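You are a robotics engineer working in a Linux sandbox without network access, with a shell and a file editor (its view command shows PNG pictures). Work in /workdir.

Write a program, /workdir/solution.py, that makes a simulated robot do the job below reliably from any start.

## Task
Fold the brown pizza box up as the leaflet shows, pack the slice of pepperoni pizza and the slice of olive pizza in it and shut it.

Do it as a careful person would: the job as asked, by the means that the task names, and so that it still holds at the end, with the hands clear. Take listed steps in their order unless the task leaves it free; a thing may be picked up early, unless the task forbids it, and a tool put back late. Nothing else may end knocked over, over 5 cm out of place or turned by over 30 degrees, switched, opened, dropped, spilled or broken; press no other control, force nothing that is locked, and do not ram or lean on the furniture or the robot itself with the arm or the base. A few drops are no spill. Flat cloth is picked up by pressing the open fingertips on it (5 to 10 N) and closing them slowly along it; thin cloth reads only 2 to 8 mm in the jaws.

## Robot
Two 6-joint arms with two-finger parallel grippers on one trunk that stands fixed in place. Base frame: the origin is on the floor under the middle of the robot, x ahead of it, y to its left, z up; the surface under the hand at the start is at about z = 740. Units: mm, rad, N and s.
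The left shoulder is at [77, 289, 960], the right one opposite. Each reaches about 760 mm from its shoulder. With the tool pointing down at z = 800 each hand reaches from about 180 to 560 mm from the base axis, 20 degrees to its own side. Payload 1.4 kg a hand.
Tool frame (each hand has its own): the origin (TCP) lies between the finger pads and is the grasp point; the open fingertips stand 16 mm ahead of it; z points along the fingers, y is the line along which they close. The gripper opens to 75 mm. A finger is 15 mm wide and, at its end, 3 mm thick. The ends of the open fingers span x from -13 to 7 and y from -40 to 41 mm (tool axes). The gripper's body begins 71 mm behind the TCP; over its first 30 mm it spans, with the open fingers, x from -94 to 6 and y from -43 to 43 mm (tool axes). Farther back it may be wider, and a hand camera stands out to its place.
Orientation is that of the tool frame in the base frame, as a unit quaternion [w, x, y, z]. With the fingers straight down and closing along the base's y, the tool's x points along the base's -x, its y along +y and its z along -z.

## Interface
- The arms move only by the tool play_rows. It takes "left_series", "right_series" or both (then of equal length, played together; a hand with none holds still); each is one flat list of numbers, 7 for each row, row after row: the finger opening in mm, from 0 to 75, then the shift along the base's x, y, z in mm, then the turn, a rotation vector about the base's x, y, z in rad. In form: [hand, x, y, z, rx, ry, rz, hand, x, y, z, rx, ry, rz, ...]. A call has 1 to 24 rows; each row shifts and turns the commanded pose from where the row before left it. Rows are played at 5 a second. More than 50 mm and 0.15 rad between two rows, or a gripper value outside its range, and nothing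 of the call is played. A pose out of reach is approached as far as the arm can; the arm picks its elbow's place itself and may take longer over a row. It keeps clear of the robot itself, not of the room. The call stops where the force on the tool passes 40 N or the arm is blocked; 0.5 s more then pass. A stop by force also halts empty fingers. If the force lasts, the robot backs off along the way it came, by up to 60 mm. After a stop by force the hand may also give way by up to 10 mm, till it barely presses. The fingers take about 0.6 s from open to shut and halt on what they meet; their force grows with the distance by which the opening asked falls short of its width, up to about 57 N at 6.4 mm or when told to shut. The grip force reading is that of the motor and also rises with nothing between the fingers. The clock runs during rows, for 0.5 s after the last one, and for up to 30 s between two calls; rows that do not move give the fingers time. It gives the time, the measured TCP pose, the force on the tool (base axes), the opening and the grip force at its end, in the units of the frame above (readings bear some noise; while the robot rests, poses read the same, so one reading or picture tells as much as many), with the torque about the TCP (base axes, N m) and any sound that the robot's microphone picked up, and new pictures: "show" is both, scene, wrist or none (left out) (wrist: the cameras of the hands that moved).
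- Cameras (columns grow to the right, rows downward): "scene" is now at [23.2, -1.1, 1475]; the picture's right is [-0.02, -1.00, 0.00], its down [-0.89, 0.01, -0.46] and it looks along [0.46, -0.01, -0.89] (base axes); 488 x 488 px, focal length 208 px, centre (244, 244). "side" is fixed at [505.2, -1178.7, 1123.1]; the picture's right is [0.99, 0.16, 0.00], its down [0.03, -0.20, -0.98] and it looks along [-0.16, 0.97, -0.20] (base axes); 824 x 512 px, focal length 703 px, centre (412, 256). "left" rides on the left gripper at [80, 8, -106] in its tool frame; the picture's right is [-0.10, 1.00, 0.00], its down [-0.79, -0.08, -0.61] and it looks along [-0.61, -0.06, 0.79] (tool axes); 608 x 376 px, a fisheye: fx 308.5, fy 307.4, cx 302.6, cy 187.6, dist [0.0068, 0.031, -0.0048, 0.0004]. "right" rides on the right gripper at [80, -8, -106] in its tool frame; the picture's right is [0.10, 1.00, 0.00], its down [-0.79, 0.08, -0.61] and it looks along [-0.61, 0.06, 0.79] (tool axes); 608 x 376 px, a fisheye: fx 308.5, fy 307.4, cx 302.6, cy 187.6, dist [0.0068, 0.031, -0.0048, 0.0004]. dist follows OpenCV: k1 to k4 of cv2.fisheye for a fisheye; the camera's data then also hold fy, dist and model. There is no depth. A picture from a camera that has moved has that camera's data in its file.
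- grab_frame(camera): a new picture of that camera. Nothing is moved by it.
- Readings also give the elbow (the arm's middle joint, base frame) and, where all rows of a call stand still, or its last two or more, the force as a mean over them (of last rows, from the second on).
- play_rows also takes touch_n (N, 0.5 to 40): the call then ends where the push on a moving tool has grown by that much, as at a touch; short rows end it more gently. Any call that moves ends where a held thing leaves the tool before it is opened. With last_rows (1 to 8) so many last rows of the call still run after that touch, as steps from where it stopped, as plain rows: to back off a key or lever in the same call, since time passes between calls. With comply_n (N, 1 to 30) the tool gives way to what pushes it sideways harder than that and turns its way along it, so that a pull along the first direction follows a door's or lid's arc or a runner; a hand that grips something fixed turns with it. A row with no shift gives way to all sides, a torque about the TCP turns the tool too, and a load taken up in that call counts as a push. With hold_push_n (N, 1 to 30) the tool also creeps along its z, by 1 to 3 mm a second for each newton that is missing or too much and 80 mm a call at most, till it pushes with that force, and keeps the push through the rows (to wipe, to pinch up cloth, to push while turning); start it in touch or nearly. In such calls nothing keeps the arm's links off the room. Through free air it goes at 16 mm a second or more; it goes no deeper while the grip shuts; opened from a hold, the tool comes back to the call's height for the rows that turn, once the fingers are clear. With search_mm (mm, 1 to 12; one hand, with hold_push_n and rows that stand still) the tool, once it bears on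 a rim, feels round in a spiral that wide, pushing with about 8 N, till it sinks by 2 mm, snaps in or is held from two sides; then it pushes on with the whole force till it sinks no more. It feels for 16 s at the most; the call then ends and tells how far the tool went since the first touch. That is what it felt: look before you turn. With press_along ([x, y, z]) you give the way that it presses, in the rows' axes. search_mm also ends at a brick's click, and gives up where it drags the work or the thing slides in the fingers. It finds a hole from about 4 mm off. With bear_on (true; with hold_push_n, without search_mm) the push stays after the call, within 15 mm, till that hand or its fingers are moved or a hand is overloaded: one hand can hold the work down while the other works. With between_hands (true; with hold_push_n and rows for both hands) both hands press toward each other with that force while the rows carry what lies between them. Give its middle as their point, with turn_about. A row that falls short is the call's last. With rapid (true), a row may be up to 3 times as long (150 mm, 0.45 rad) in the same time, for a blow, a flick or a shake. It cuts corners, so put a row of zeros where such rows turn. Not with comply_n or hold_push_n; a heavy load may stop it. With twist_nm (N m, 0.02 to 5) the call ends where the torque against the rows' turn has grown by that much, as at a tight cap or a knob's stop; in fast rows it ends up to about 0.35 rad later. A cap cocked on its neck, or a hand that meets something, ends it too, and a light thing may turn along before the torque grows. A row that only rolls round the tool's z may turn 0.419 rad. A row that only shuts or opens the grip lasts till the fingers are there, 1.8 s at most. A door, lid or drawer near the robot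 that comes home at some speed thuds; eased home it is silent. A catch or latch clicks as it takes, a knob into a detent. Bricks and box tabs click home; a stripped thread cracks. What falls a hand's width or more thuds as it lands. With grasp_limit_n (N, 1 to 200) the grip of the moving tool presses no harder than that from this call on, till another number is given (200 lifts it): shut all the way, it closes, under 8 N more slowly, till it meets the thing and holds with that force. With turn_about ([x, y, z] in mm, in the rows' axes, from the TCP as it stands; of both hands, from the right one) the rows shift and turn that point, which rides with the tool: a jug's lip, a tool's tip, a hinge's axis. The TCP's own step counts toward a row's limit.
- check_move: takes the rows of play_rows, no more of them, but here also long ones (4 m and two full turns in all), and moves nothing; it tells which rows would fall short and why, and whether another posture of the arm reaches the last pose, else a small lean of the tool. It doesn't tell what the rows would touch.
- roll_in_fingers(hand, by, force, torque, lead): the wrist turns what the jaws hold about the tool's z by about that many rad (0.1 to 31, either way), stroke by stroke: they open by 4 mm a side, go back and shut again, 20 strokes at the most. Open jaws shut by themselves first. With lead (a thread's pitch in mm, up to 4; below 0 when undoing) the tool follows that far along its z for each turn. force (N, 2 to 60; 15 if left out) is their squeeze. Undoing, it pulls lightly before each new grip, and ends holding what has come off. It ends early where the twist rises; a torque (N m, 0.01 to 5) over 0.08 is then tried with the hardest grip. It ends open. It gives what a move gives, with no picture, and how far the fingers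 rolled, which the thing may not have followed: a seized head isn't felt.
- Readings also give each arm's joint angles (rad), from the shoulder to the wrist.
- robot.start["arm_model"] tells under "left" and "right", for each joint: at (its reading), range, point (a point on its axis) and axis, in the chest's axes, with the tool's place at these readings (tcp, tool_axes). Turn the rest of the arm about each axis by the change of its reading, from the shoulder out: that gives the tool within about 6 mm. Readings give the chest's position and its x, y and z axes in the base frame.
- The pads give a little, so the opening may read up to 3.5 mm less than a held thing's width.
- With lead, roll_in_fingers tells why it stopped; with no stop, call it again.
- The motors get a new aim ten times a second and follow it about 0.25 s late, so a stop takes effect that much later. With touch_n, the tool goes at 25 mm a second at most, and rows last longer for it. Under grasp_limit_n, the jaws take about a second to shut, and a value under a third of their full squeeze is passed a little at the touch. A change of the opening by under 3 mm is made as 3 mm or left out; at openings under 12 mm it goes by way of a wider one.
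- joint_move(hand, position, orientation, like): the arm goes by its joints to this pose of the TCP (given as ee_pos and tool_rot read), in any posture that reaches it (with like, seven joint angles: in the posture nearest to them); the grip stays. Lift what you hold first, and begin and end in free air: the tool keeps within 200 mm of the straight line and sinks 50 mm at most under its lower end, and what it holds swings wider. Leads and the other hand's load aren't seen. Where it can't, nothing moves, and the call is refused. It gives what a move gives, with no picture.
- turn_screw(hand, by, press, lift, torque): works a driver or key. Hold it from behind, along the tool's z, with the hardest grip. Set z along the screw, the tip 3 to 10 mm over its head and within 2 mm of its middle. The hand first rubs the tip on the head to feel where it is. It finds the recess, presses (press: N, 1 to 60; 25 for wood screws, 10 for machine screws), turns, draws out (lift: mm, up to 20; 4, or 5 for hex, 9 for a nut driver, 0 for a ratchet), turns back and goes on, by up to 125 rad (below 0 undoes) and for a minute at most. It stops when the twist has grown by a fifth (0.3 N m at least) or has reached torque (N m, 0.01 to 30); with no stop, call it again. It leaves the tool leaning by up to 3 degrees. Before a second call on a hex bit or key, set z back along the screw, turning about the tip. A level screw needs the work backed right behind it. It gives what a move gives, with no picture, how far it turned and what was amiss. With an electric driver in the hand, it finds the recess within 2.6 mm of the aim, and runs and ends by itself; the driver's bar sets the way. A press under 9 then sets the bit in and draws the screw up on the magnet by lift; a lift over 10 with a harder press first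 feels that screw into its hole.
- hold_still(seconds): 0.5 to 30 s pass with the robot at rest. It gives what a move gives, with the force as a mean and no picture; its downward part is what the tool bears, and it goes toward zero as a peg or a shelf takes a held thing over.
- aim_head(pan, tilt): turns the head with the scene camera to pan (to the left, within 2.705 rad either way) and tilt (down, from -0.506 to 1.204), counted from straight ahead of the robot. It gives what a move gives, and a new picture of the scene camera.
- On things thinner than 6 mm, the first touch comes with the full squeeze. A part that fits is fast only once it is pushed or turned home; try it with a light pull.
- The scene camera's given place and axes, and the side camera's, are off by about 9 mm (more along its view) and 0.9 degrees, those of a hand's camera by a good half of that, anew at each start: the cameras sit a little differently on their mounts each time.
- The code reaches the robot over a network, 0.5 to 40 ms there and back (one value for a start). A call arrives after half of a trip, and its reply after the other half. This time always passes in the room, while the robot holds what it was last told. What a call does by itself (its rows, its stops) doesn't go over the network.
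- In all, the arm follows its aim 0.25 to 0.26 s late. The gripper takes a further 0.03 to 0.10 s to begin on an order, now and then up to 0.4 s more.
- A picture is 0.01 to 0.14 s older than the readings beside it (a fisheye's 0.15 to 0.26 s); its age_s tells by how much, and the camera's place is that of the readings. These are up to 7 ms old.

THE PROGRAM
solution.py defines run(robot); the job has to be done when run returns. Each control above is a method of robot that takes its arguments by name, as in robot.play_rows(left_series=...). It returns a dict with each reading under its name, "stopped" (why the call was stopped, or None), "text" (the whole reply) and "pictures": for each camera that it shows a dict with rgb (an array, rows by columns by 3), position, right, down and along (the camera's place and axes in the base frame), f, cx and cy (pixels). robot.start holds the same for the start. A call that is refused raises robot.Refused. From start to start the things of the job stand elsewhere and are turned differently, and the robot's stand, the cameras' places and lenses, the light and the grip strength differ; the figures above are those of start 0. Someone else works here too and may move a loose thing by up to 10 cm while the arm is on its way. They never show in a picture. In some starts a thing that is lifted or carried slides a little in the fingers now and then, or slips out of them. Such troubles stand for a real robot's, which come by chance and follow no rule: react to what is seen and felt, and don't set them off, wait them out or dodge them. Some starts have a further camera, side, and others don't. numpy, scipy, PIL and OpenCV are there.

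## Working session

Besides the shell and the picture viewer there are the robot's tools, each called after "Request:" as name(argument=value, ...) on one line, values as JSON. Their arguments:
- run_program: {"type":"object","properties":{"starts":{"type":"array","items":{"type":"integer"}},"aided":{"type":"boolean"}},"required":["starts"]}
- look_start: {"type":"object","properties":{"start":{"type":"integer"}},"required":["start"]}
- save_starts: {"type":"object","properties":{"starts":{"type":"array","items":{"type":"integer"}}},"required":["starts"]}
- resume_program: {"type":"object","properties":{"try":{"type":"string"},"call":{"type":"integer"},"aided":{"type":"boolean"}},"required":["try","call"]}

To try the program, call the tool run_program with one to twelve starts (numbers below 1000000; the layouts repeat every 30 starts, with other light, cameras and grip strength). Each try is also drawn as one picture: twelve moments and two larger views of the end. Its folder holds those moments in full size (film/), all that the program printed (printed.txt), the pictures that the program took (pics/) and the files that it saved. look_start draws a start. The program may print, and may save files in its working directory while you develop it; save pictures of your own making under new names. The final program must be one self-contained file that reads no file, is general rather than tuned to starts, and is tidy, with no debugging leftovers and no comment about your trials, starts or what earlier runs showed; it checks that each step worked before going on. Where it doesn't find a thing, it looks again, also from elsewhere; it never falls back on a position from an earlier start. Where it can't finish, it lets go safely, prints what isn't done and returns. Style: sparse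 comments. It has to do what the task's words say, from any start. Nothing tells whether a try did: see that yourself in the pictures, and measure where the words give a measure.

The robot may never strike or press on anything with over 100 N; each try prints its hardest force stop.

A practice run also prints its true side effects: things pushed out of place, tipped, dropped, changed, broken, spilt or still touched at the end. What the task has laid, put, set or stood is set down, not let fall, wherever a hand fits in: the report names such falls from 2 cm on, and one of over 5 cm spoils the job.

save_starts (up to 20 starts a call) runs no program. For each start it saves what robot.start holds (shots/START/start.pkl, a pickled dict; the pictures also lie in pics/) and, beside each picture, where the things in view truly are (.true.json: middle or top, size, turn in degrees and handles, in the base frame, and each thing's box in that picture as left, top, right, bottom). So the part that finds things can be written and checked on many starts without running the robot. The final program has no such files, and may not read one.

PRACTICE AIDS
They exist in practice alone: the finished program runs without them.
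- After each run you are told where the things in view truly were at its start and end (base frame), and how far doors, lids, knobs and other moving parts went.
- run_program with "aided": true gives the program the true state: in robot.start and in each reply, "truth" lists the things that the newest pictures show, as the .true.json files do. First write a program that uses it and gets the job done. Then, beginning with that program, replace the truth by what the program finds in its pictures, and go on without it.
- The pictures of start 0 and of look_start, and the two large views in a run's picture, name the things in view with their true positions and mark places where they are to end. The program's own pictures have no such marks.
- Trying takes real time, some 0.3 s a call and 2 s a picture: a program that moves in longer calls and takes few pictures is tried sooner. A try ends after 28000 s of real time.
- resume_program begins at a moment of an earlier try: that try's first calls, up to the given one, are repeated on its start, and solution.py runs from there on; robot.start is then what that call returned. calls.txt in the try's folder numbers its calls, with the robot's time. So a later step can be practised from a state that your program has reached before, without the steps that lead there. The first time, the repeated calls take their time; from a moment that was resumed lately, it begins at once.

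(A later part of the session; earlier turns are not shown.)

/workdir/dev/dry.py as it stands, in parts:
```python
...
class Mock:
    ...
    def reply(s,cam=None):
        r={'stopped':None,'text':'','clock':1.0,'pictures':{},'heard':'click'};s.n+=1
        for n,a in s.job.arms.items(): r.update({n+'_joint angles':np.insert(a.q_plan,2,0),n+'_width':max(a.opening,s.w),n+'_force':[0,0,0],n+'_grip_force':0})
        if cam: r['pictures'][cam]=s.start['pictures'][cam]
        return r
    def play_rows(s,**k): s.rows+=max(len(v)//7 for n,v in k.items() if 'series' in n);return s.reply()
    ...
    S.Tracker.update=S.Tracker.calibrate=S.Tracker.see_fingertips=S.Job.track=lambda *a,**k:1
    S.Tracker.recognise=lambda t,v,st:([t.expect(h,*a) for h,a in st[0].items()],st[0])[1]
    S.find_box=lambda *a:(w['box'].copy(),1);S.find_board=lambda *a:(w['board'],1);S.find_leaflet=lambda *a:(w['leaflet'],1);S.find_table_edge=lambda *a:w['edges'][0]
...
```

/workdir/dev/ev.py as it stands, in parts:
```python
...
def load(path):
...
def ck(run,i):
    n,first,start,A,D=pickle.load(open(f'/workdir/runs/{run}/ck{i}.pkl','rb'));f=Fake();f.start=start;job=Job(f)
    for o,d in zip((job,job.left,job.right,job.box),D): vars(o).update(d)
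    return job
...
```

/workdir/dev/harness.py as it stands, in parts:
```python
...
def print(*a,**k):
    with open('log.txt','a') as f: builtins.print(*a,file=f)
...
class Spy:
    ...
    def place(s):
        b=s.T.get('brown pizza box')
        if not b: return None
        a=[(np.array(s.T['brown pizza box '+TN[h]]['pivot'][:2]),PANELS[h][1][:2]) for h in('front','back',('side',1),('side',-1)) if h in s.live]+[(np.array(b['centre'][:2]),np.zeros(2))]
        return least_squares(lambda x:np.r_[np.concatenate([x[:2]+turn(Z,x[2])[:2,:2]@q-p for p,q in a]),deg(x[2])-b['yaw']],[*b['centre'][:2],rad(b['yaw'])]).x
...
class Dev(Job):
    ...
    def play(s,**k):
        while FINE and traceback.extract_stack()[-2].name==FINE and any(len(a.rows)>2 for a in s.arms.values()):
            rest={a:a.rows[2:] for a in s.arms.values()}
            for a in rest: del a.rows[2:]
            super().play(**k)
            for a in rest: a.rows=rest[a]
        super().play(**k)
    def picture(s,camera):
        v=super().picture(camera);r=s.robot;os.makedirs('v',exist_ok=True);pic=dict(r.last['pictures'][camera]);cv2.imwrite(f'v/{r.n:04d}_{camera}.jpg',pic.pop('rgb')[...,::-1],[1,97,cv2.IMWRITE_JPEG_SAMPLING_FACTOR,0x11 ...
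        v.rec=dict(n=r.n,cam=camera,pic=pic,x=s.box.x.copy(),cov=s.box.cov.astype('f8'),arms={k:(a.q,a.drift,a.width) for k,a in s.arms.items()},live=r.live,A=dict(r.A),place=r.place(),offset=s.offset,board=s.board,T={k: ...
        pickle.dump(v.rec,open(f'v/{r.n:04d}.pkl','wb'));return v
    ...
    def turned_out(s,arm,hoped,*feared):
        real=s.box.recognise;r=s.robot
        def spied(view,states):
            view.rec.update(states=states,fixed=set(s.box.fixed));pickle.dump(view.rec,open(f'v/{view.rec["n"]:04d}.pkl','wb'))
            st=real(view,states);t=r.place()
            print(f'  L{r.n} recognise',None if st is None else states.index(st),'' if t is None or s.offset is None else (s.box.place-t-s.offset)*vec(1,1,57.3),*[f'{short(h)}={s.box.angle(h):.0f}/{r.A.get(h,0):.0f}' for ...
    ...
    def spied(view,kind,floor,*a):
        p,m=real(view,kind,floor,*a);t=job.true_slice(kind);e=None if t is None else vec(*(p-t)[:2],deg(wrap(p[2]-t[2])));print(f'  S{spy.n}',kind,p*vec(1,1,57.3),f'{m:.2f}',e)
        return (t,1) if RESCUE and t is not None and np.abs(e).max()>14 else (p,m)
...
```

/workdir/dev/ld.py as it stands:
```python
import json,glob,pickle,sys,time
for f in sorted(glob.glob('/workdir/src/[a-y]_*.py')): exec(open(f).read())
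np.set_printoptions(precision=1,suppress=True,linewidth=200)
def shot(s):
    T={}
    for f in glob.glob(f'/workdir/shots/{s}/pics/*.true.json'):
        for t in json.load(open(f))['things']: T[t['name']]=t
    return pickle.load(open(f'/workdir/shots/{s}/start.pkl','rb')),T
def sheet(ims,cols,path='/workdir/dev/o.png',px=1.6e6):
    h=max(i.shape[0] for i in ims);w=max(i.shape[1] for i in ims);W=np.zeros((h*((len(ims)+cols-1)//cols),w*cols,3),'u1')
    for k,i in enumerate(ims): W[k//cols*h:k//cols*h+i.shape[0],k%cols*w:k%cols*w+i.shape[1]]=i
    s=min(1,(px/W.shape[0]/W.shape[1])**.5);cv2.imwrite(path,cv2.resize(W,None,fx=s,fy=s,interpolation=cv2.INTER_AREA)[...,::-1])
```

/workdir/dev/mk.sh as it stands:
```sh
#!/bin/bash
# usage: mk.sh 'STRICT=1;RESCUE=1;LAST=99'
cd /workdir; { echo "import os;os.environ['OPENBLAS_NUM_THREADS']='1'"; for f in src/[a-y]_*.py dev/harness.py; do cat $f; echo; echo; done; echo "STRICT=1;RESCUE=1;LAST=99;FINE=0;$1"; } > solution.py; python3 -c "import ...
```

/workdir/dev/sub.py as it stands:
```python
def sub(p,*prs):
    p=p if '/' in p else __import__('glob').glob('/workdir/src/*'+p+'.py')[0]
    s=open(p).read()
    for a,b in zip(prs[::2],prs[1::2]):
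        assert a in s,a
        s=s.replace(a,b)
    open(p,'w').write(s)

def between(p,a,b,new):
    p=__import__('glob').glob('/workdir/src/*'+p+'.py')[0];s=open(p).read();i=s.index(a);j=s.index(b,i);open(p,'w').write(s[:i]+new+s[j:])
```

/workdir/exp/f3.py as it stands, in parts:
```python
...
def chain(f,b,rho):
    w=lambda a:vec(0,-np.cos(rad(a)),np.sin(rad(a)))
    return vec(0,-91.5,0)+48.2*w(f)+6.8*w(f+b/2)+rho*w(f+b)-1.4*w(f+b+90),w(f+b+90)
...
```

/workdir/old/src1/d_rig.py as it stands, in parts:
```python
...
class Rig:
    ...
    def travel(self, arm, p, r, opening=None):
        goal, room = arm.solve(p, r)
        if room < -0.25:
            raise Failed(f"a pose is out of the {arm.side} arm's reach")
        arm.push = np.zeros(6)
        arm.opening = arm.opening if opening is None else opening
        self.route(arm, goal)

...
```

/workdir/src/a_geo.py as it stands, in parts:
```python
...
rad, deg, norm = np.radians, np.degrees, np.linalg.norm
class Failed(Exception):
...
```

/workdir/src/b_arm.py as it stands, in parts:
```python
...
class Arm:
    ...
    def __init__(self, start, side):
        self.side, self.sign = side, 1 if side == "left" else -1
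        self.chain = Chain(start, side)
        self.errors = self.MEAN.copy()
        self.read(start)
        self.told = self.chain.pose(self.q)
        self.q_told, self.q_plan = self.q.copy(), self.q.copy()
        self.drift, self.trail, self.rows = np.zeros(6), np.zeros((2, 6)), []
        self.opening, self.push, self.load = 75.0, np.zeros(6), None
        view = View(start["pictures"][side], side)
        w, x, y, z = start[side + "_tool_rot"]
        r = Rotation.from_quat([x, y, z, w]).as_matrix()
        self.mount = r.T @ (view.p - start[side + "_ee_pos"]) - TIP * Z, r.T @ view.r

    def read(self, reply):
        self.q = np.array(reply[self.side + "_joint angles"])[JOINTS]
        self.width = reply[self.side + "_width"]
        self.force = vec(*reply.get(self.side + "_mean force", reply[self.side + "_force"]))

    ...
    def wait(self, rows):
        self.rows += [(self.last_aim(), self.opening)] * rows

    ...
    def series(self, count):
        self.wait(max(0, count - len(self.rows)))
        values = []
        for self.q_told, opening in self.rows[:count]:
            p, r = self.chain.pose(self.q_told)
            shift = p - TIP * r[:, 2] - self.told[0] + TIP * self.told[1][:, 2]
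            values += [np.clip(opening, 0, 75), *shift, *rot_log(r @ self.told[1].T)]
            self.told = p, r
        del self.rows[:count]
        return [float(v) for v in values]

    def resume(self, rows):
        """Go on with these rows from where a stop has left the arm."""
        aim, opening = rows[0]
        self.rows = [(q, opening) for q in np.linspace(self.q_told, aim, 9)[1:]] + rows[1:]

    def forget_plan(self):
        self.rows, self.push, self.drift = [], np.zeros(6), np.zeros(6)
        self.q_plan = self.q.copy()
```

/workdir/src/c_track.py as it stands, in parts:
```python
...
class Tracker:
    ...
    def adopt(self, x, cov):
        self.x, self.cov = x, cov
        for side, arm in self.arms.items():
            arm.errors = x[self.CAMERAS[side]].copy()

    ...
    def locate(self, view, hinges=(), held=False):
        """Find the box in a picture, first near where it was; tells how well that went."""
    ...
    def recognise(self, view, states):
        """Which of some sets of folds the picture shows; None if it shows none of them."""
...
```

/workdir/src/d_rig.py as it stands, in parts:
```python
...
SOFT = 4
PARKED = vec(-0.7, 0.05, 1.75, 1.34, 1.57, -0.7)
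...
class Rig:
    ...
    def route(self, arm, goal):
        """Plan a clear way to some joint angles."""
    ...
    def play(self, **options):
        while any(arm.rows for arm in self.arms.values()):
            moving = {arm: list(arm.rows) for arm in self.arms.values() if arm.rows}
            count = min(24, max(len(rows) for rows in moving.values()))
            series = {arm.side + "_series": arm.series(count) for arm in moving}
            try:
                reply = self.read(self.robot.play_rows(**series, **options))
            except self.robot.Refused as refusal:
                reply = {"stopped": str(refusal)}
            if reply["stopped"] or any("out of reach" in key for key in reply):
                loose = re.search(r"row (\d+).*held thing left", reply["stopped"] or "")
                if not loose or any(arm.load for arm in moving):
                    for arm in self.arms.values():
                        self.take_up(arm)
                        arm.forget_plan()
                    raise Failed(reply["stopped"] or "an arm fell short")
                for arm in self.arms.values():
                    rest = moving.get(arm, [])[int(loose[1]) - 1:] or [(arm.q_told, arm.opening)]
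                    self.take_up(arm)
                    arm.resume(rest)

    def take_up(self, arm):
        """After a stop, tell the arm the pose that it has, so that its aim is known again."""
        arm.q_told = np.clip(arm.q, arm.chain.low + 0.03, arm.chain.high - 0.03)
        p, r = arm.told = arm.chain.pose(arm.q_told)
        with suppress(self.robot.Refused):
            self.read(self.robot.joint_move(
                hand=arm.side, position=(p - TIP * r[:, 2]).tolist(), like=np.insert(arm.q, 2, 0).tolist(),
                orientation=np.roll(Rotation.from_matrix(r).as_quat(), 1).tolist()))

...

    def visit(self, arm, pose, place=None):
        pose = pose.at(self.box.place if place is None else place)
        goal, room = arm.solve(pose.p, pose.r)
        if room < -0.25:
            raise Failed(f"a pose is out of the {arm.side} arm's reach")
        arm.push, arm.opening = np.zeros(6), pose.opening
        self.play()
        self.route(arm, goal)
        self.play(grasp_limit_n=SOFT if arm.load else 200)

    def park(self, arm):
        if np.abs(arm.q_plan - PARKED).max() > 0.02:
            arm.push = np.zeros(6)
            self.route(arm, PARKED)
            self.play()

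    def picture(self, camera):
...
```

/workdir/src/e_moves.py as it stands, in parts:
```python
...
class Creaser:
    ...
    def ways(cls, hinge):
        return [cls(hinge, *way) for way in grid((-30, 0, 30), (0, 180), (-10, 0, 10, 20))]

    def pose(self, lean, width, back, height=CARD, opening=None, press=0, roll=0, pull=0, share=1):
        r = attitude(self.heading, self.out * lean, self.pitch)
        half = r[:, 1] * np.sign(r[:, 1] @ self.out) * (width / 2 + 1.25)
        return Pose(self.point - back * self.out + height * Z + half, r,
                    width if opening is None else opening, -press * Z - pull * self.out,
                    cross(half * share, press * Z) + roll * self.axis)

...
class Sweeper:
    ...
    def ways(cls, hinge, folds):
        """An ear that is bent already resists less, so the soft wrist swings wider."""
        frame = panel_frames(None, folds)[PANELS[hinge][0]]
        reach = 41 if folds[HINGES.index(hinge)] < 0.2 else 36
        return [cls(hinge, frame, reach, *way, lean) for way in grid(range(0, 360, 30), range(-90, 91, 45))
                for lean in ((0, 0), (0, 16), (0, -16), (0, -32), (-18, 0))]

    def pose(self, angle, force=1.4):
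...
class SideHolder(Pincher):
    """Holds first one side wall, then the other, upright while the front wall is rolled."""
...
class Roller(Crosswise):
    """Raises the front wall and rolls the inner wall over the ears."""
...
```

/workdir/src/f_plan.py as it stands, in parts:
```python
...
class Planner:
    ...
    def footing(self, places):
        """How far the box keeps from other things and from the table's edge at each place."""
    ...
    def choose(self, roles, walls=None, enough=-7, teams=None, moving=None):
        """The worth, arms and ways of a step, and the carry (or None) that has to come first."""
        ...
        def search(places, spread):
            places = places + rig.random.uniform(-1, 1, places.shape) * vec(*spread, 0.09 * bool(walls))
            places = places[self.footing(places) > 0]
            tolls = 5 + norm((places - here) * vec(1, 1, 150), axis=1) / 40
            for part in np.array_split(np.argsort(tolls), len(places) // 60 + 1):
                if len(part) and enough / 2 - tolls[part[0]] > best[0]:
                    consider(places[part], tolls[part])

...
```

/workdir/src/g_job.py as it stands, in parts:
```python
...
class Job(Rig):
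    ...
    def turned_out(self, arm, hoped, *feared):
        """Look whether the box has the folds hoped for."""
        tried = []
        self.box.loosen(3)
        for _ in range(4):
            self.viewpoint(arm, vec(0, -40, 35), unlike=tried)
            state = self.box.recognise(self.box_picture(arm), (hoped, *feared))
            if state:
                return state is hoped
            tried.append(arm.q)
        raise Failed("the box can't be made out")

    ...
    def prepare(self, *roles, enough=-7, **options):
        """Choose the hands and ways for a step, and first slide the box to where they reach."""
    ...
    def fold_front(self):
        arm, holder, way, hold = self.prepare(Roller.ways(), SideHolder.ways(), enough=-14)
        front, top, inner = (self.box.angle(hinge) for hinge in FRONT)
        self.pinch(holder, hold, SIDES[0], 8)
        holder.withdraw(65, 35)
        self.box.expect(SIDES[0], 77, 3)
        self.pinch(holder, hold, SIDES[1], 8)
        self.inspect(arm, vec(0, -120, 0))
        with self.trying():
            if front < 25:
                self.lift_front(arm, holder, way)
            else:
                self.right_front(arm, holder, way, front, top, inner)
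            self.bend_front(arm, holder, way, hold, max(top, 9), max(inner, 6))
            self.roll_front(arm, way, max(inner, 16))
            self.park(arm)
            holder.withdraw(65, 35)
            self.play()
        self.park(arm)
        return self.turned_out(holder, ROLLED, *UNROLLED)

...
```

```bash
cd /workdir && grep -n "STEP\|^!\|END\|plan\|carry [lr]" runs/071_start75/log.txt | cut -c1-230; awk '/STEP 7/,0' runs/071_start75/log.txt | tail -32 | cut -c1-210
```

```text
2:STEP 4 call 234 610s cpu0 fold the front ears in
3:  carry l ('side', 1) [301.4 235.   -6.1] [344.3 252.6  22.6]
16:  plan [346.1 249.3  22.4] r:Sweeperhea120.0,twi0.0,lea[  0 -32],cos12.0 l:Pressercos3.0 12s
35:STEP 5 call 265 686s cpu15 fold the back ears in
36:  plan [343.7 251.7  22.9] l:Sweeperhea30.0,twi45.0,lea[0 0],cos2.0 r:Pressercos5.0 1s
56:STEP 6 call 285 726s cpu18 fold the back ears in
57:  carry l ('side', 1) [347.9 251.3  22.4] [402.  273.3   4.7]
74:  plan [401.8 269.2   4.8] l:Sweeperhea90.0,twi0.0,lea[0 0],cos2.0 r:Pressercos4.0 2s
93:STEP 7 call 320 796s cpu24 roll the front wall over
94:  carry l ('side', 1) [402.5 273.2   5. ] [344.6 263.4  -1.3]
113:  plan [341.1 261.2  -1. ] r:Rolleroff-42.0,fli180.0,pit-15.0,cos4.0 l:SideHolderalo38.0,fli180.0,lea25.0,cos1.0 9s
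161:! 387 right hand out of reach, approached as far as the arm can row 3 (row 3: the arm would meet the robot's body; short by 4.0 mm and 0.017 rad)
163:! 389 FAILED an arm fell short fold_front:2116 bend_front:2174 play:2632 play:1120
178:! 404 FAILED the hands find no room fold_front:2104 prepare:2671 prepare:1944
182:! 408 FAILED the hands find no room fold_front:2104 prepare:2671 prepare:1944
186:! 412 FAILED the hands find no room fold_front:2104 prepare:2671 prepare:1944
190:! 416 FAILED the hands find no room fold_front:2104 prepare:2671 prepare:1944
191:END 416 Failed('roll the front wall over') ['achieve:2526']
    387 bend_front:2174 l[-84. 32. 8.] lag[ 5.1 -5.5 -0.8] w2.3 g27.5 F[-1. 3. 23.] r[-42. -78. 53.] lag[0.2 1.9 2. ] w45.6 g2.7 F[ 0. -2. 7.] | top=54 fe-=104 348 263 741 -3.0 0
! 389 FAILED an arm fell short fold_front:2116 bend_front:2174 play:2632 play:1120
    390 let_go:2510 l[-82. 45. 81.] lag[-2.5 -1.9 -0.3] w27.4 g0.1 F[ 0. -1. -1.] | top=52 inner=9 s-=81 fe-=101 350 267 741 -3.0 0
    391 let_go:2510 r[-46. -95. 127.] lag[-2.7 -0.3 -5.1] w70.3 g0.1 F[0. 1. 0.] | front=52 top=27 inner=2 s+=78 fe+=91 s-=71 fe-=91 353 321 742 -8.0 0
    392 park:1189 r[ 119. -581. 167.] lag[-197.1 -175.1 63.9] w70.3 g0.0 F[-0. 0. -1.] |  353 321 742 -8.0 0
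    393 park:1189 r[ -79. -757. 231.] lag[0.8 0.9 0.1] w70.3 g0.1 F[ 0. -0. -1.] |  353 321 742 -8.0 0
    394 turned_out:1864 l[ 8. -25. 143.] lag[1.6 1.9 2.8] w74.9 g0.0 F[-2. 0. 0.] |  353 321 742 -8.0 0
    395 turned_out:1865 l[ 7. -21. 143.] lag[ 3. -1.6 2.6] w74.9 g0.0 F[-1. 1. -1.] |  353 321 742 -8.0 0
  L396 recognise None [ -8.4 -55.4   5.3] front=89/52 top=9/27 inner=6/2 s+=79/78 s-=90/71 fe+=90/91 fe-=90/91
    397 turned_out:1864 l[-50. -33. 141.] lag[58.5 10.6 3.9] w74.9 g0.0 F[ 0. -1. 0.] |  353 321 742 -8.0 0
    398 turned_out:1864 l[ 7. -21. 143.] lag[ 1. -1.7 1.7] w74.9 g0.1 F[0. 0. 1.] |  353 321 742 -8.0 0
    399 turned_out:1865 l[ 8. -21. 143.] lag[-0.3 -1.6 1.5] w74.9 g0.2 F[0. 0. 1.] |  353 321 742 -8.0 0
  L400 recognise None [ -8.4 -55.4   5.3] front=89/52 top=9/27 inner=6/2 s+=79/78 s-=90/71 fe+=90/91 fe-=90/91
    401 turned_out:1864 l[ -20. -104. 122.] lag[2.7 0.1 1.2] w74.9 g0.0 F[-1. 0. -0.] |  353 321 742 -8.0 0
    402 turned_out:1865 l[ -19. -102. 123.] lag[ 1.7 -1.4 0.5] w74.9 g0.0 F[-1. 1. 0.] |  353 321 742 -8.0 0
  L403 recognise 2 [-1.9  1.2  0.4] front=39/52 top=31/27 inner=2/2 s+=76/78 s-=76/71 fe+=83/91 fe-=82/91
! 404 FAILED the hands find no room fold_front:2104 prepare:2671 prepare:1944
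    405 inspect:1853 l[-13. -14. 132.] lag[ 2.9 -3. -2.1] w74.9 g0.0 F[ 1. -0. 1.] |  353 321 742 -8.0 0
    406 inspect:1854 l[-11. -16. 131.] lag[ 1.4 -1.7 -1.8] w74.9 g0.0 F[ 1. 0. -0.] |  353 321 742 -8.0 0
  L407 l ok0.60 e[-0.1  0.3  0.3] top=27-9 inner=2+10 fe-=91-10 BAD
! 408 FAILED the hands find no room fold_front:2104 prepare:2671 prepare:1944
    409 inspect:1853 l[-13. -15. 129.] lag[ 3.4 -0.4 1.3] w74.9 g0.0 F[-2. -0. -0.] |  353 321 742 -8.0 0
    410 inspect:1854 l[-13. -15. 129.] lag[ 3.4 -0.4 1.3] w74.9 g0.2 F[-1. -0. -0.] |  353 321 742 -8.0 0
  L411 l ok0.70 e[ 0.2 -0.4 -0. ] top=27-9 inner=2+9 fe-=91-9 BAD
! 412 FAILED the hands find no room fold_front:2104 prepare:2671 prepare:1944
    413 inspect:1853 l[-11. -14. 129.] lag[ 1.4 -0.8 1.3] w74.9 g0.1 F[-2. 0. -0.] |  353 321 742 -8.0 0
    414 inspect:1854 l[-11. -14. 129.] lag[ 1.4 -0.8 1.3] w74.9 g0.0 F[-2. -0. -0.] |  353 321 742 -8.0 0
  L415 l ok0.68 e[-0.  -0.5  0.1] top=27-9 inner=2+7 fe-=91-9 BAD
! 416 FAILED the hands find no room fold_front:2104 prepare:2671 prepare:1944
END 416 Failed('roll the front wall over') ['achieve:2526']
    417 park:1189 l[-140. 137. 230.] lag[3.2 1.3 1.8] w74.9 g0.1 F[ 1. 1. -1.] |  353 321 742 -8.0 0
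FINAL s+=78 fe+=91 be+=89 s-=71 fe-=91 be-=90 front=52 back=-0 top=27 inner=2 lid=0 flap=0 w+=0 w-=0
```

```bash
cd /workdir && grep -h -A2 "out of reach" runs/0[5-7]*/log.txt | grep -v FAILED | cut -c1-260 | head -40; grep -h "out of reach" runs/0[0-4]*/printed.txt | cut -c1-400 | head -5
```

```text
  [406] left hand out of reach, approached as far as the arm can row 5 (row 5: the arm would meet the robot's body; short by 6.0 mm and 0.017 rad)
--
! 232 left hand out of reach, approached as far as the arm can row 18 (row 18: the arm would meet the other arm; short by 31.0 mm and 0.07 rad)
    232 fold_ear:1727 l[-64. -45. 113.] lag[-54.9 -84. -19.2] w74.8 g0.1 F[0. 1. 0.] |  397 88 742 -5.0 0
--
! 240 left hand out of reach, approached as far as the arm can row 18 (row 18: the arm would meet the other arm; short by 25.0 mm and 0.07 rad)
    240 fold_ear:1727 l[-67. -47. 110.] lag[-51.8 -82.6 -16.9] w74.8 g0.0 F[-1. 1. 0.] |  398 86 742 -5.0 0
--
! 248 left hand out of reach, approached as far as the arm can row 18 (row 18: the arm would meet the other arm; short by 31.0 mm and 0.07 rad)
    248 fold_ear:1727 l[-68. -46. 116.] lag[-51.3 -83.5 -22.7] w74.8 g0.1 F[-1. 1. 0.] |  400 84 742 -5.0 0
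--
! 256 left hand out of reach, approached as far as the arm can row 17 (row 17: the arm would meet the other arm; short by 28.0 mm and 0.07 rad)
    256 fold_ear:1727 l[-65. -44. 115.] lag[-54.5 -85.5 -21.8] w74.8 g0.1 F[-1. 2. 1.] |  401 82 742 -5.0 0
--
! 185 right hand out of reach, approached as far as the arm can row 7 (row 7: the arm would meet the other arm; short by 5.0 mm and 0.0 rad)
    185 park:977 r[ -7. -174. 19.] lag[-234.9 -559.3 213.1] w0.0 g35.0 F[-0. -0. -0.] |  340 284 742 10.0 0
--
! 764 right hand out of reach, approached as far as the arm can row 1 (row 1: the arm can't take that pose from this posture; short by 0.0 mm and 0.07 rad)
    764 lay:2237 r[ 14. -20. 11.] lag[ 1.1 -4.4 -3.2] w60.2 g0.1 F[-0. 1. 1.] |  433 173 741 -1.0 0
--
! 387 right hand out of reach, approached as far as the arm can row 3 (row 3: the arm would meet the robot's body; short by 4.0 mm and 0.017 rad)
    387 bend_front:2174 l[-84. 32. 8.] lag[ 5.1 -5.5 -0.8] w2.3 g27.5 F[-1. 3. 23.] r[-42. -78. 53.] lag[0.2 1.9 2. ] w45.6 g2.7 F[ 0. -2. 7.] | top=54 fe-=104 348 263 741 -3.0 0
    if s.strict and (r.get('stopped') or any('out of reach' in k for k in r)): raise RuntimeError('abort')
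    if s.strict and (r.get('stopped') or any('out of reach' in k for k in r)): raise RuntimeError('abort')
    if s.strict and (r.get('stopped') or any('out of reach' in k for k in r)): raise RuntimeError('abort')
    if s.strict and (r.get('stopped') or any('out of reach' in k for k in r)): raise RuntimeError('abort')
    if s.strict and (r.get('stopped') or any('out of reach' in k for k in r)): raise RuntimeError('abort')
```

```bash
cd /workdir && export OMP_NUM_THREADS=1; cat > /tmp/p1.py <<'EOF'
exec(open('/workdir/dev/ev.py').read())
import time
job=ck('071_start75',7);rec=pickle.load(open('runs/071_start75/v/0411.pkl','rb'));job.box.adopt(rec['x'].copy(),rec['cov'].copy())
print(job.box.place,deg(job.box.folds).round(),job.planner.footing(job.box.place[None]))
for mv in (None,'front'):
  for k in range(2):
    t=time.time();b=job.planner.choose((Roller.ways(),SideHolder.ways()),job.walls,-14,moving=mv);print(mv,b[0],b[3] and b[3][2][-1],time.time()-t)
EOF
python3 /tmp/p1.py
```

```text
[348.1 327.2  -0.1] [49. 19. 12. -0. -0. -0. 76. 87. 91.  0. 70. 81. 91.  0.] [-0.]
None -inf None 2.5006229877471924
None -inf None 2.4373860359191895
front -16.442811472498196 [417.9 208.2   0.8] 4.305713176727295
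front -20.01236055085102 [404.3 292.7   0.7] 4.183355093002319
```

```bash
cd /workdir && cat > solution.py <<'EOF'
def run(robot):
    def go(rows):
        r=robot.play_rows(right_series=[v for d in rows for v in (75,*d,0,0,0)])
        print([l for l in r['text'].split('\n') if 'reach' in l or 'stop' in l or 'command' in l], r['stopped'], r['right_ee_pos'], r['clock'])
    go([(0,0,-20)]*6+[(-20,0,0)]*3)
    go([(-10,0,0)]*10+[(10,0,0)]*10)
    go([(-10,0,0)]*10)
    go([(0,0,0)]*2)
    go([(10,0,0)]*10)
EOF
```

```text
(no output)
```

Request:
run_program(starts=[0], aided=true)

```text
start 0: the program ran to its end; ended at 13 s after 5 calls; force stops 0; side effects: none; picture: runs/072_start0/film.png
truly, at the start (base frame, mm): brown pizza box middle [296.0, 130.0, 741.0], turned 28.0 degrees; slice of pepperoni pizza middle [340.0, -265.0, 761.0], turned -134.0 degrees; brown pizza box inside top [295.0, 132.0, 743.0], turned 28.0 degrees; slice of olive pizza middle [399.0, -175.0, 761.0], turned 48.0 degrees; wooden serving board middle [370.0, -220.0, 746.0], turned -34.0 degrees; brown pizza box front wall middle [349.0, 27.0, 741.0], turned to -0.0 degrees (shut 90.0, open 0.0); brown pizza box right side middle [394.0, 181.0, 741.0], turned to 0.0 degrees (shut 90.0, open 0.0); brown pizza box left side middle [198.0, 79.0, 741.0], turned to 0.0 degrees (shut 90.0, open 0.0); brown pizza box wall top middle [362.0, 3.0, 741.0], turned to -0.0 degrees (shut 90.0, open 0.0); brown pizza box inner wall middle [375.0, -21.0, 741.0], turned to 0.0 degrees (shut 90.0, open 0.0); brown pizza box back wall middle [242.0, 233.0, 741.0], turned to -0.0 degrees (shut 90.0, open 0.0); brown pizza box right front ear middle [448.0, 77.0, 741.0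], turned to -0.0 degrees (shut 90.0, open 0.0); brown pizza box left front ear middle [252.0, -25.0, 741.0], turned to -0.0 degrees (shut 90.0, open 0.0); brown pizza box right back ear middle [341.0, 283.0, 741.0], turned to 0.0 degrees (shut 90.0, open 0.0); brown pizza box left back ear middle [145.0, 181.0, 741.0], turned to 0.0 degrees (shut 90.0, open 0.0); brown pizza box lid middle [191.0, 331.0, 741.0], turned to -0.0 degrees (shut 90.0, open 0.0)
truly, at the end (base frame, mm): brown pizza box middle [296.0, 130.0, 741.0], turned 28.0 degrees; slice of pepperoni pizza middle [340.0, -265.0, 761.0], turned -134.0 degrees; brown pizza box inside top [295.0, 132.0, 743.0], turned 28.0 degrees; slice of olive pizza middle [399.0, -175.0, 761.0], turned 48.0 degrees; wooden serving board middle [370.0, -220.0, 746.0], turned -34.0 degrees; brown pizza box left front ear middle [252.0, -25.0, 741.0], turned to -0.0 degrees (shut 90.0, open 0.0); brown pizza box inner wall middle [375.0, -21.0, 741.0], turned to 0.0 degrees (shut 90.0, open 0.0); brown pizza box wall top middle [362.0, 3.0, 741.0], turned to -0.0 degrees (shut 90.0, open 0.0); brown pizza box front wall middle [349.0, 27.0, 741.0], turned to -0.0 degrees (shut 90.0, open 0.0); brown pizza box right side middle [394.0, 181.0, 741.0], turned to 0.0 degrees (shut 90.0, open 0.0); brown pizza box left side middle [198.0, 79.0, 741.0], turned to 0.0 degrees (shut 90.0, open 0.0); brown pizza box back wall middle [242.0, 233.0, 741.0], turned to -0.0 degrees (shut 90.0, open 0.0); brown pizza box right front ear middle [448.0, 77.0, 741.0], turned to -0.0 degrees (shut 90.0, open 0.0); brown pizza box right back ear middle [341.0, 283.0, 741.0], turned to 0.0 degrees (shut 90.0, open 0.0); brown pizza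 box left back ear middle [145.0, 181.0, 741.0], turned to 0.0 degrees (shut 90.0, open 0.0); brown pizza box lid middle [191.0, 331.0, 741.0], turned to -0.0 degrees (shut 90.0, open 0.0)
truly, parts that move: brown pizza box front wall turns from 90 (shut) to 0 (open) degrees: -0 at the start, -0 to -0 on the way, -0 at the end; brown pizza box right side turns from 90 (shut) to 0 (open) degrees: 0 at the start, 0 to 0 on the way, 0 at the end; brown pizza box left side turns from 90 (shut) to 0 (open) degrees: 0 at the start, 0 to 0 on the way, 0 at the end; brown pizza box wall top turns from 90 (shut) to 0 (open) degrees: -0 at the start, -0 to -0 on the way, -0 at the end; brown pizza box inner wall turns from 90 (shut) to 0 (open) degrees: 0 at the start, 0 to 0 on the way, 0 at the end; brown pizza box back wall turns from 90 (shut) to 0 (open) degrees: -0 at the start, -0 to -0 on the way, -0 at the end; brown pizza box right front ear turns from 90 (shut) to 0 (open) degrees: -0 at the start, -0 to -0 on the way, -0 at the end; brown pizza box left front ear turns from 90 (shut) to 0 (open) degrees: -0 at the start, -0 to -0 on the way, -0 at the end
[] None [296.0, -163.0, 827.9] 2.4
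[] None [295.4, -157.7, 832.1] 6.9
[] None [197.4, -161.3, 830.1] 9.4
[] None [197.5, -160.9, 830.1] 10.3
[] None [296.4, -157.6, 831.5] 12.9
```

```bash
cd /workdir && sed -i 's/\[(-20,0,0)\]\*3/[(-20,0,0)]*6/' solution.py
```

```text
(no output)
```

Request:
run_program(starts=[0], aided=true)

```text
start 0: the program ran to its end; ended at 9 s after 5 calls; force stops 0; side effects: none; picture: runs/073_start0/film.png
truly, at the start (base frame, mm): brown pizza box middle [296.0, 130.0, 741.0], turned 28.0 degrees; slice of pepperoni pizza middle [340.0, -265.0, 761.0], turned -134.0 degrees; brown pizza box inside top [295.0, 132.0, 743.0], turned 28.0 degrees; slice of olive pizza middle [399.0, -175.0, 761.0], turned 48.0 degrees; wooden serving board middle [370.0, -220.0, 746.0], turned -34.0 degrees; brown pizza box front wall middle [349.0, 27.0, 741.0], turned to -0.0 degrees (shut 90.0, open 0.0); brown pizza box right side middle [394.0, 181.0, 741.0], turned to 0.0 degrees (shut 90.0, open 0.0); brown pizza box left side middle [198.0, 79.0, 741.0], turned to 0.0 degrees (shut 90.0, open 0.0); brown pizza box wall top middle [362.0, 3.0, 741.0], turned to -0.0 degrees (shut 90.0, open 0.0); brown pizza box inner wall middle [375.0, -21.0, 741.0], turned to 0.0 degrees (shut 90.0, open 0.0); brown pizza box back wall middle [242.0, 233.0, 741.0], turned to -0.0 degrees (shut 90.0, open 0.0); brown pizza box right front ear middle [448.0, 77.0, 741.0], turned to -0.0 degrees (shut 90.0, open 0.0); brown pizza box left front ear middle [252.0, -25.0, 741.0], turned to -0.0 degrees (shut 90.0, open 0.0); brown pizza box right back ear middle [341.0, 283.0, 741.0], turned to 0.0 degrees (shut 90.0, open 0.0); brown pizza box left back ear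 middle [145.0, 181.0, 741.0], turned to 0.0 degrees (shut 90.0, open 0.0); brown pizza box lid middle [191.0, 331.0, 741.0], turned to -0.0 degrees (shut 90.0, open 0.0)
truly, at the end (base frame, mm): brown pizza box middle [296.0, 130.0, 741.0], turned 28.0 degrees; slice of pepperoni pizza middle [340.0, -265.0, 761.0], turned -134.0 degrees; brown pizza box inside top [295.0, 132.0, 743.0], turned 28.0 degrees; slice of olive pizza middle [399.0, -175.0, 761.0], turned 48.0 degrees; wooden serving board middle [370.0, -220.0, 746.0], turned -34.0 degrees; brown pizza box left front ear middle [252.0, -25.0, 741.0], turned to -0.0 degrees (shut 90.0, open 0.0); brown pizza box inner wall middle [375.0, -21.0, 741.0], turned to 0.0 degrees (shut 90.0, open 0.0); brown pizza box wall top middle [362.0, 3.0, 741.0], turned to -0.0 degrees (shut 90.0, open 0.0); brown pizza box front wall middle [349.0, 27.0, 741.0], turned to -0.0 degrees (shut 90.0, open 0.0); brown pizza box right side middle [394.0, 181.0, 741.0], turned to 0.0 degrees (shut 90.0, open 0.0); brown pizza box left side middle [198.0, 79.0, 741.0], turned to 0.0 degrees (shut 90.0, open 0.0); brown pizza box back wall middle [242.0, 233.0, 741.0], turned to -0.0 degrees (shut 90.0, open 0.0); brown pizza box right front ear middle [448.0, 77.0, 741.0], turned to -0.0 degrees (shut 90.0, open 0.0); brown pizza box right back ear middle [341.0, 283.0, 741.0], turned to 0.0 degrees (shut 90.0, open 0.0); brown pizza box left back ear middle [145.0, 181.0, 741.0], turned to 0.0 degrees (shut 90.0, open 0.0); brown pizza box lid middle [191.0, 331.0, 741.0], turned to -0.0 degrees (shut 90.0, open 0.0)
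truly, parts that move: brown pizza box front wall turns from 90 (shut) to 0 (open) degrees: -0 at the start, -0 to -0 on the way, -0 at the end; brown pizza box right side turns from 90 (shut) to 0 (open) degrees: 0 at the start, 0 to 0 on the way, 0 at the end; brown pizza box left side turns from 90 (shut) to 0 (open) degrees: 0 at the start, 0 to 0 on the way, 0 at the end; brown pizza box wall top turns from 90 (shut) to 0 (open) degrees: -0 at the start, -0 to -0 on the way, -0 at the end; brown pizza box inner wall turns from 90 (shut) to 0 (open) degrees: 0 at the start, 0 to 0 on the way, 0 at the end; brown pizza box back wall turns from 90 (shut) to 0 (open) degrees: -0 at the start, -0 to -0 on the way, -0 at the end; brown pizza box right front ear turns from 90 (shut) to 0 (open) degrees: -0 at the start, -0 to -0 on the way, -0 at the end; brown pizza box left front ear turns from 90 (shut) to 0 (open) degrees: -0 at the start, -0 to -0 on the way, -0 at the end
[] None [236.6, -162.2, 830.7] 3.0
["right hand out of reach, approached as far as the arm can: row 7 (row 7: the arm would meet the robot's body; short by 5.0 mm and 0.0 rad)"] None [173.3, -160.0, 830.7] 4.9
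["right hand out of reach, approached as far as the arm can: row 1 (row 1: the arm would meet the robot's body; short by 10.0 mm and 0.0 rad)"] None [173.3, -159.9, 830.7] 5.6
[] None [173.3, -159.9, 830.7] 6.5
[] None [271.1, -158.8, 831.2] 9.1
```

```bash
cd /workdir && export OMP_NUM_THREADS=1; python3 - <<'EOF'
import sys;sys.path.insert(0,'dev')
from sub import *
between('rig','''            if reply["stopped"] or any("out of reach"''','    def take_up','''            why = reply["stopped"] or "".join(f"{key} {reply[key]}" for key in reply if "out of reach" in key)
            if why:
                row = self.row_to_resume(why)
                for arm in self.arms.values():
                    rest = moving.get(arm, [])[row - 1:] or [(arm.q_told, arm.opening)]
                    self.take_up(arm)
                    arm.resume(rest)
                if not row:
                    for arm in self.arms.values():
                        arm.forget_plan()
                    raise Failed(why)

    def row_to_resume(self, why):
        """The row from which a call can go on, or 0; a hand too near the robot first steps aside."""
        loose = re.search(r"row (\\d+).*held thing left", why)
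        if loose and not (self.left.load or self.right.load):
            return int(loose[1])
        near = re.search(r"(left|right) hand out of reach.*?row (\\d+): the arm would meet the (\\w+)", why)
        if near and norm(self.arms[near[1]].aside) < 15:
            arm = self.arms[near[1]]
            arm.aside = arm.aside + 6 * (arm.sign * Y if near[3] == "other" else X)
            return int(near[2])
        return 0

''')
sub('rig','''        self.route(arm, goal)
        self.play(grasp_limit_n=SOFT if arm.load else 200)
''','''        self.travel(arm, goal, grasp_limit_n=SOFT if arm.load else 200)
''','''            self.route(arm, PARKED)
            self.play()
''','''            self.travel(arm, PARKED)
''','''    def visit(self''','''    def travel(self, arm, goal, **options):
        self.route(arm, goal)
        self.play(**options)
        if arm.aside.any():
            arm.aside = np.zeros(3)
            arm.wait(1)
            self.play()

    def visit(self''')
sub('arm','''        self.opening, self.push, self.load = 75.0, np.zeros(6), None
''','''        self.opening, self.push, self.aside, self.load = 75.0, np.zeros(6), np.zeros(3), None
''','''            p, r = self.chain.pose(self.q_told)
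            shift =''','''            p, r = self.chain.pose(self.q_told)
            p = p + self.aside
            shift =''','''        self.rows, self.push, self.drift = [], np.zeros(6), np.zeros(6)
''','''        self.rows, self.push, self.drift, self.aside = [], np.zeros(6), np.zeros(6), np.zeros(3)
''')
sub('job','self.prepare(Roller.ways(), SideHolder.ways(), enough=-14)','self.prepare(Roller.ways(), SideHolder.ways(), enough=-14, moving="front")')
EOF
dev/mk.sh 'STRICT=0;RESCUE=0;LAST=99'; sed -n '/def locate/,/^    def [a-z]/p;/def recognise/,/^    def [a-z]/p' src/c_track.py
```

```text
    def locate(self, view, hinges=(), held=False):
        """Find the box in a picture, first near where it was; tells how well that went."""
        for i, hinge in enumerate(HINGES, 3):
            self.cov[i, i] += rad(0.3 + (self.x[i] > 0.1)) ** 2 * (hinge not in self.fixed)
        start = self.x, self.cov

        def attempt(best, span, hinges):
            self.adopt(start[0].copy(), start[1].copy())
            place = best.x[:3] if best else self.place
            if span:
                place = slide_to_fit(self.aim(view), self.place, self.folds, hinges, span)
            fit = self.explain(view, place, hinges)
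            return best if best and best.mark + 30 + span > fit.mark else fit

        best = attempt(None, 0, hinges)
        for span, enough in [(16, 0.75)] if held else [(32, 0.75), (126, 0.5)]:
            if best.quality < enough:
                best = attempt(best, span, hinges)
        if set(best.missed) - set(hinges) and not held:
            refolded = attempt(best, 0, [hinge for hinge in HINGES if hinge in (*hinges, *best.missed)])
            best = refolded if best.quality > 0.15 or refolded.quality > 0.5 else best
        self.adopt(*(best[2:4] if best.quality > 0.3 else start))
        self.aim(view)
        return best.quality

    def recognise(self, view, states):
    def recognise(self, view, states):
        """Which of some sets of folds the picture shows; None if it shows none of them."""
        start, fits = (self.x, self.cov), []
        for state in states:
            self.adopt(start[0].copy(), start[1].copy())
            for hinge, (angle, spread) in state.items():
                self.expect(hinge, angle, spread)
            if self.locate(view, held=True) > 0.3:
                fits.append((likeness(view, self.frames(), False), state, self.fixed, self.x, self.cov))
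        _, state, self.fixed, *fit = max(fits, key=lambda fit: fit[0], default=(0, None, self.fixed, *start))
        self.adopt(*fit)
        return state

    def see_fingertips(self, view):
```

```bash
cd /workdir && export OMP_NUM_THREADS=1; python3 - <<'EOF'
import sys;sys.path.insert(0,'dev')
from sub import *
sub('track','def recognise(self, view, states):','def recognise(self, view, states, held):','if self.locate(view, held=True) > 0.3:','if self.locate(view, held=held) > 0.3:')
sub('job','(hoped, *feared))','(hoped, *feared), len(tried) < 2)','''        for arm in self.arms.values():
            if arm.load and arm.width > 15:''','''        for arm in sorted(self.arms.values(), key=lambda arm: -arm.width):
            if arm.load and arm.width > 15:''')
sub('dev/harness.py','def spied(view,states):','def spied(view,states,h):','st=real(view,states);','st=real(view,states,h);')
sub('dev/dry.py','lambda t,v,st:','lambda t,v,st,h:')
EOF
dev/mk.sh 'STRICT=0;RESCUE=0;LAST=99'; wc -l runs/071_start75/calls.txt; sed -n '319,322p' runs/071_start75/calls.txt | cut -c1-100
```

```text
418 runs/071_start75/calls.txt
319 794.3 s grab_frame
320 796.5 s play_rows
321 796.5 s grab_frame
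322 804.6 s play_rows
```

```bash
cd /workdir && python3 - <<'EOF'
import sys;sys.path.insert(0,'dev')
from sub import *
sub('dev/harness.py',"        super().play(**k)\n    def picture","        super().play(**k)\n        if FAILAT and s.robot.n>=FAILAT[0]:\n            del FAILAT[0]\n            for a in s.arms.values(): s.take_up(a);a.forget_plan()\n            raise Failed('injected')\n    def picture")
sub('dev/mk.sh','FINE=0;','FINE=0;FAILAT=[];')
EOF
dev/mk.sh 'STRICT=0;RESCUE=0;LAST=99'
```

```text
(no output)
```

Request:
resume_program(try="071_start75", call=320, aided=true)

```text
start 75: the program ran to its end; ended at 1462 s after 353 calls; force stops 0; side effects: none; picture: runs/074_start75/film.png
truly, at the start (base frame, mm): brown pizza box middle [370.0, 255.0, 741.0], turned 7.0 degrees; slice of pepperoni pizza middle [356.0, -62.0, 761.0], turned -170.0 degrees; brown pizza box inside top [370.0, 257.0, 743.0], turned 7.0 degrees; slice of olive pizza middle [456.0, -24.0, 761.0], turned 12.0 degrees; brown pizza box back wall middle [356.0, 370.0, 741.0], turned to -0.0 degrees (shut 90.0, open 0.0); brown pizza box left back ear middle [246.0, 356.0, 741.0], turned to 0.0 degrees (shut 90.0, open 0.0); brown pizza box left side middle [261.0, 241.0, 741.0], turned to 0.0 degrees (shut 90.0, open 0.0); brown pizza box lid middle [342.0, 480.0, 741.0], turned to 0.0 degrees (shut 90.0, open 0.0); brown pizza box left lid wing middle [242.0, 470.0, 741.0], turned to 0.0 degrees (shut 90.0, open 0.0); brown pizza box right back ear middle [465.0, 383.0, 741.0], turned to 0.0 degrees (shut 90.0, open 0.0); brown pizza box right side middle [480.0, 269.0, 741.0], turned to 0.0 degrees (shut 90.0, open 0.0); brown pizza box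 front wall middle [385.0, 140.0, 741.0], turned to -0.0 degrees (shut 90.0, open 0.0); brown pizza box left front ear middle [275.0, 125.0, 741.0], turned to -0.0 degrees (shut 90.0, open 0.0); brown pizza box right lid wing middle [442.0, 495.0, 741.0], turned to 0.0 degrees (shut 90.0, open 0.0); brown pizza box wall top middle [388.0, 113.0, 741.0], turned to -0.0 degrees (shut 90.0, open 0.0); brown pizza box lid flap middle [329.0, 585.0, 741.0], turned to 0.0 degrees (shut 90.0, open 0.0)
truly, at the end (base frame, mm): brown pizza box middle [423.0, 240.0, 742.0], turned 43.0 degrees; slice of pepperoni pizza middle [356.0, -62.0, 761.0], turned -170.0 degrees; brown pizza box inside top [421.0, 242.0, 743.0], turned 43.0 degrees; slice of olive pizza middle [456.0, -24.0, 761.0], turned 12.0 degrees; brown pizza box lid flap middle [194.0, 482.0, 742.0], turned to 0.1 degrees (shut 90.0, open 0.0); brown pizza box lid middle [267.0, 405.0, 741.0], turned to -0.0 degrees (shut 90.0, open 0.0); brown pizza box right lid wing middle [338.0, 476.0, 742.0], turned to 0.1 degrees (shut 90.0, open 0.0); brown pizza box left lid wing middle [192.0, 338.0, 742.0], turned to 0.1 degrees (shut 90.0, open 0.0); brown pizza box right back ear middle [409.0, 349.0, 771.0], turned to 89.2 degrees (shut 90.0, open 0.0); brown pizza box back wall middle [343.0, 324.0, 741.0], turned to -0.0 degrees (shut 90.0, open 0.0); brown pizza box left back ear middle [312.0, 257.0, 773.0], turned to 90.1 degrees (shut 90.0, open 0.0); brown pizza box right side middle [489.0, 303.0, 765.0], turned to 78.0 degrees (shut 90.0, open 0.0); brown pizza box left side middle [354.0, 175.0, 764.0], turned to 71.1 degrees (shut 90.0, open 0.0); pizza box leaflet middle [645.0, 423.0, 873.0], turned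 -83.0 degrees; brown pizza box inner wall middle [492.0, 167.0, 797.0], turned to 70.5 degrees (shut 90.0, open 0.0); brown pizza box right front ear middle [529.0, 219.0, 771.0], turned to 89.6 degrees (shut 90.0, open 0.0)
truly, parts that move: brown pizza box back wall turns from 90 (shut) to 0 (open) degrees: -0 at the start, -1.5 to 0.4 on the way, -0 at the end; brown pizza box left back ear turns from 90 (shut) to 0 (open) degrees: 0 at the start, 0 to 172 on the way, 90.1 at the end; brown pizza box left side turns from 90 (shut) to 0 (open) degrees: 0 at the start, 0 to 91.5 on the way, 71.1 at the end; brown pizza box lid turns from 90 (shut) to 0 (open) degrees: 0 at the start, 0 to 0.1 on the way, -0 at the end; brown pizza box left lid wing turns from 90 (shut) to 0 (open) degrees: 0 at the start, 0 to 0.1 on the way, 0.1 at the end; brown pizza box right back ear turns from 90 (shut) to 0 (open) degrees: 0 at the start, 0 to 172 on the way, 89.2 at the end; brown pizza box right side turns from 90 (shut) to 0 (open) degrees: 0 at the start, 0 to 92.2 on the way, 78 at the end; brown pizza box front wall turns from 90 (shut) to 0 (open) degrees: -0 at the start, -0 to 91.1 on the way, 51.6 at the end
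```

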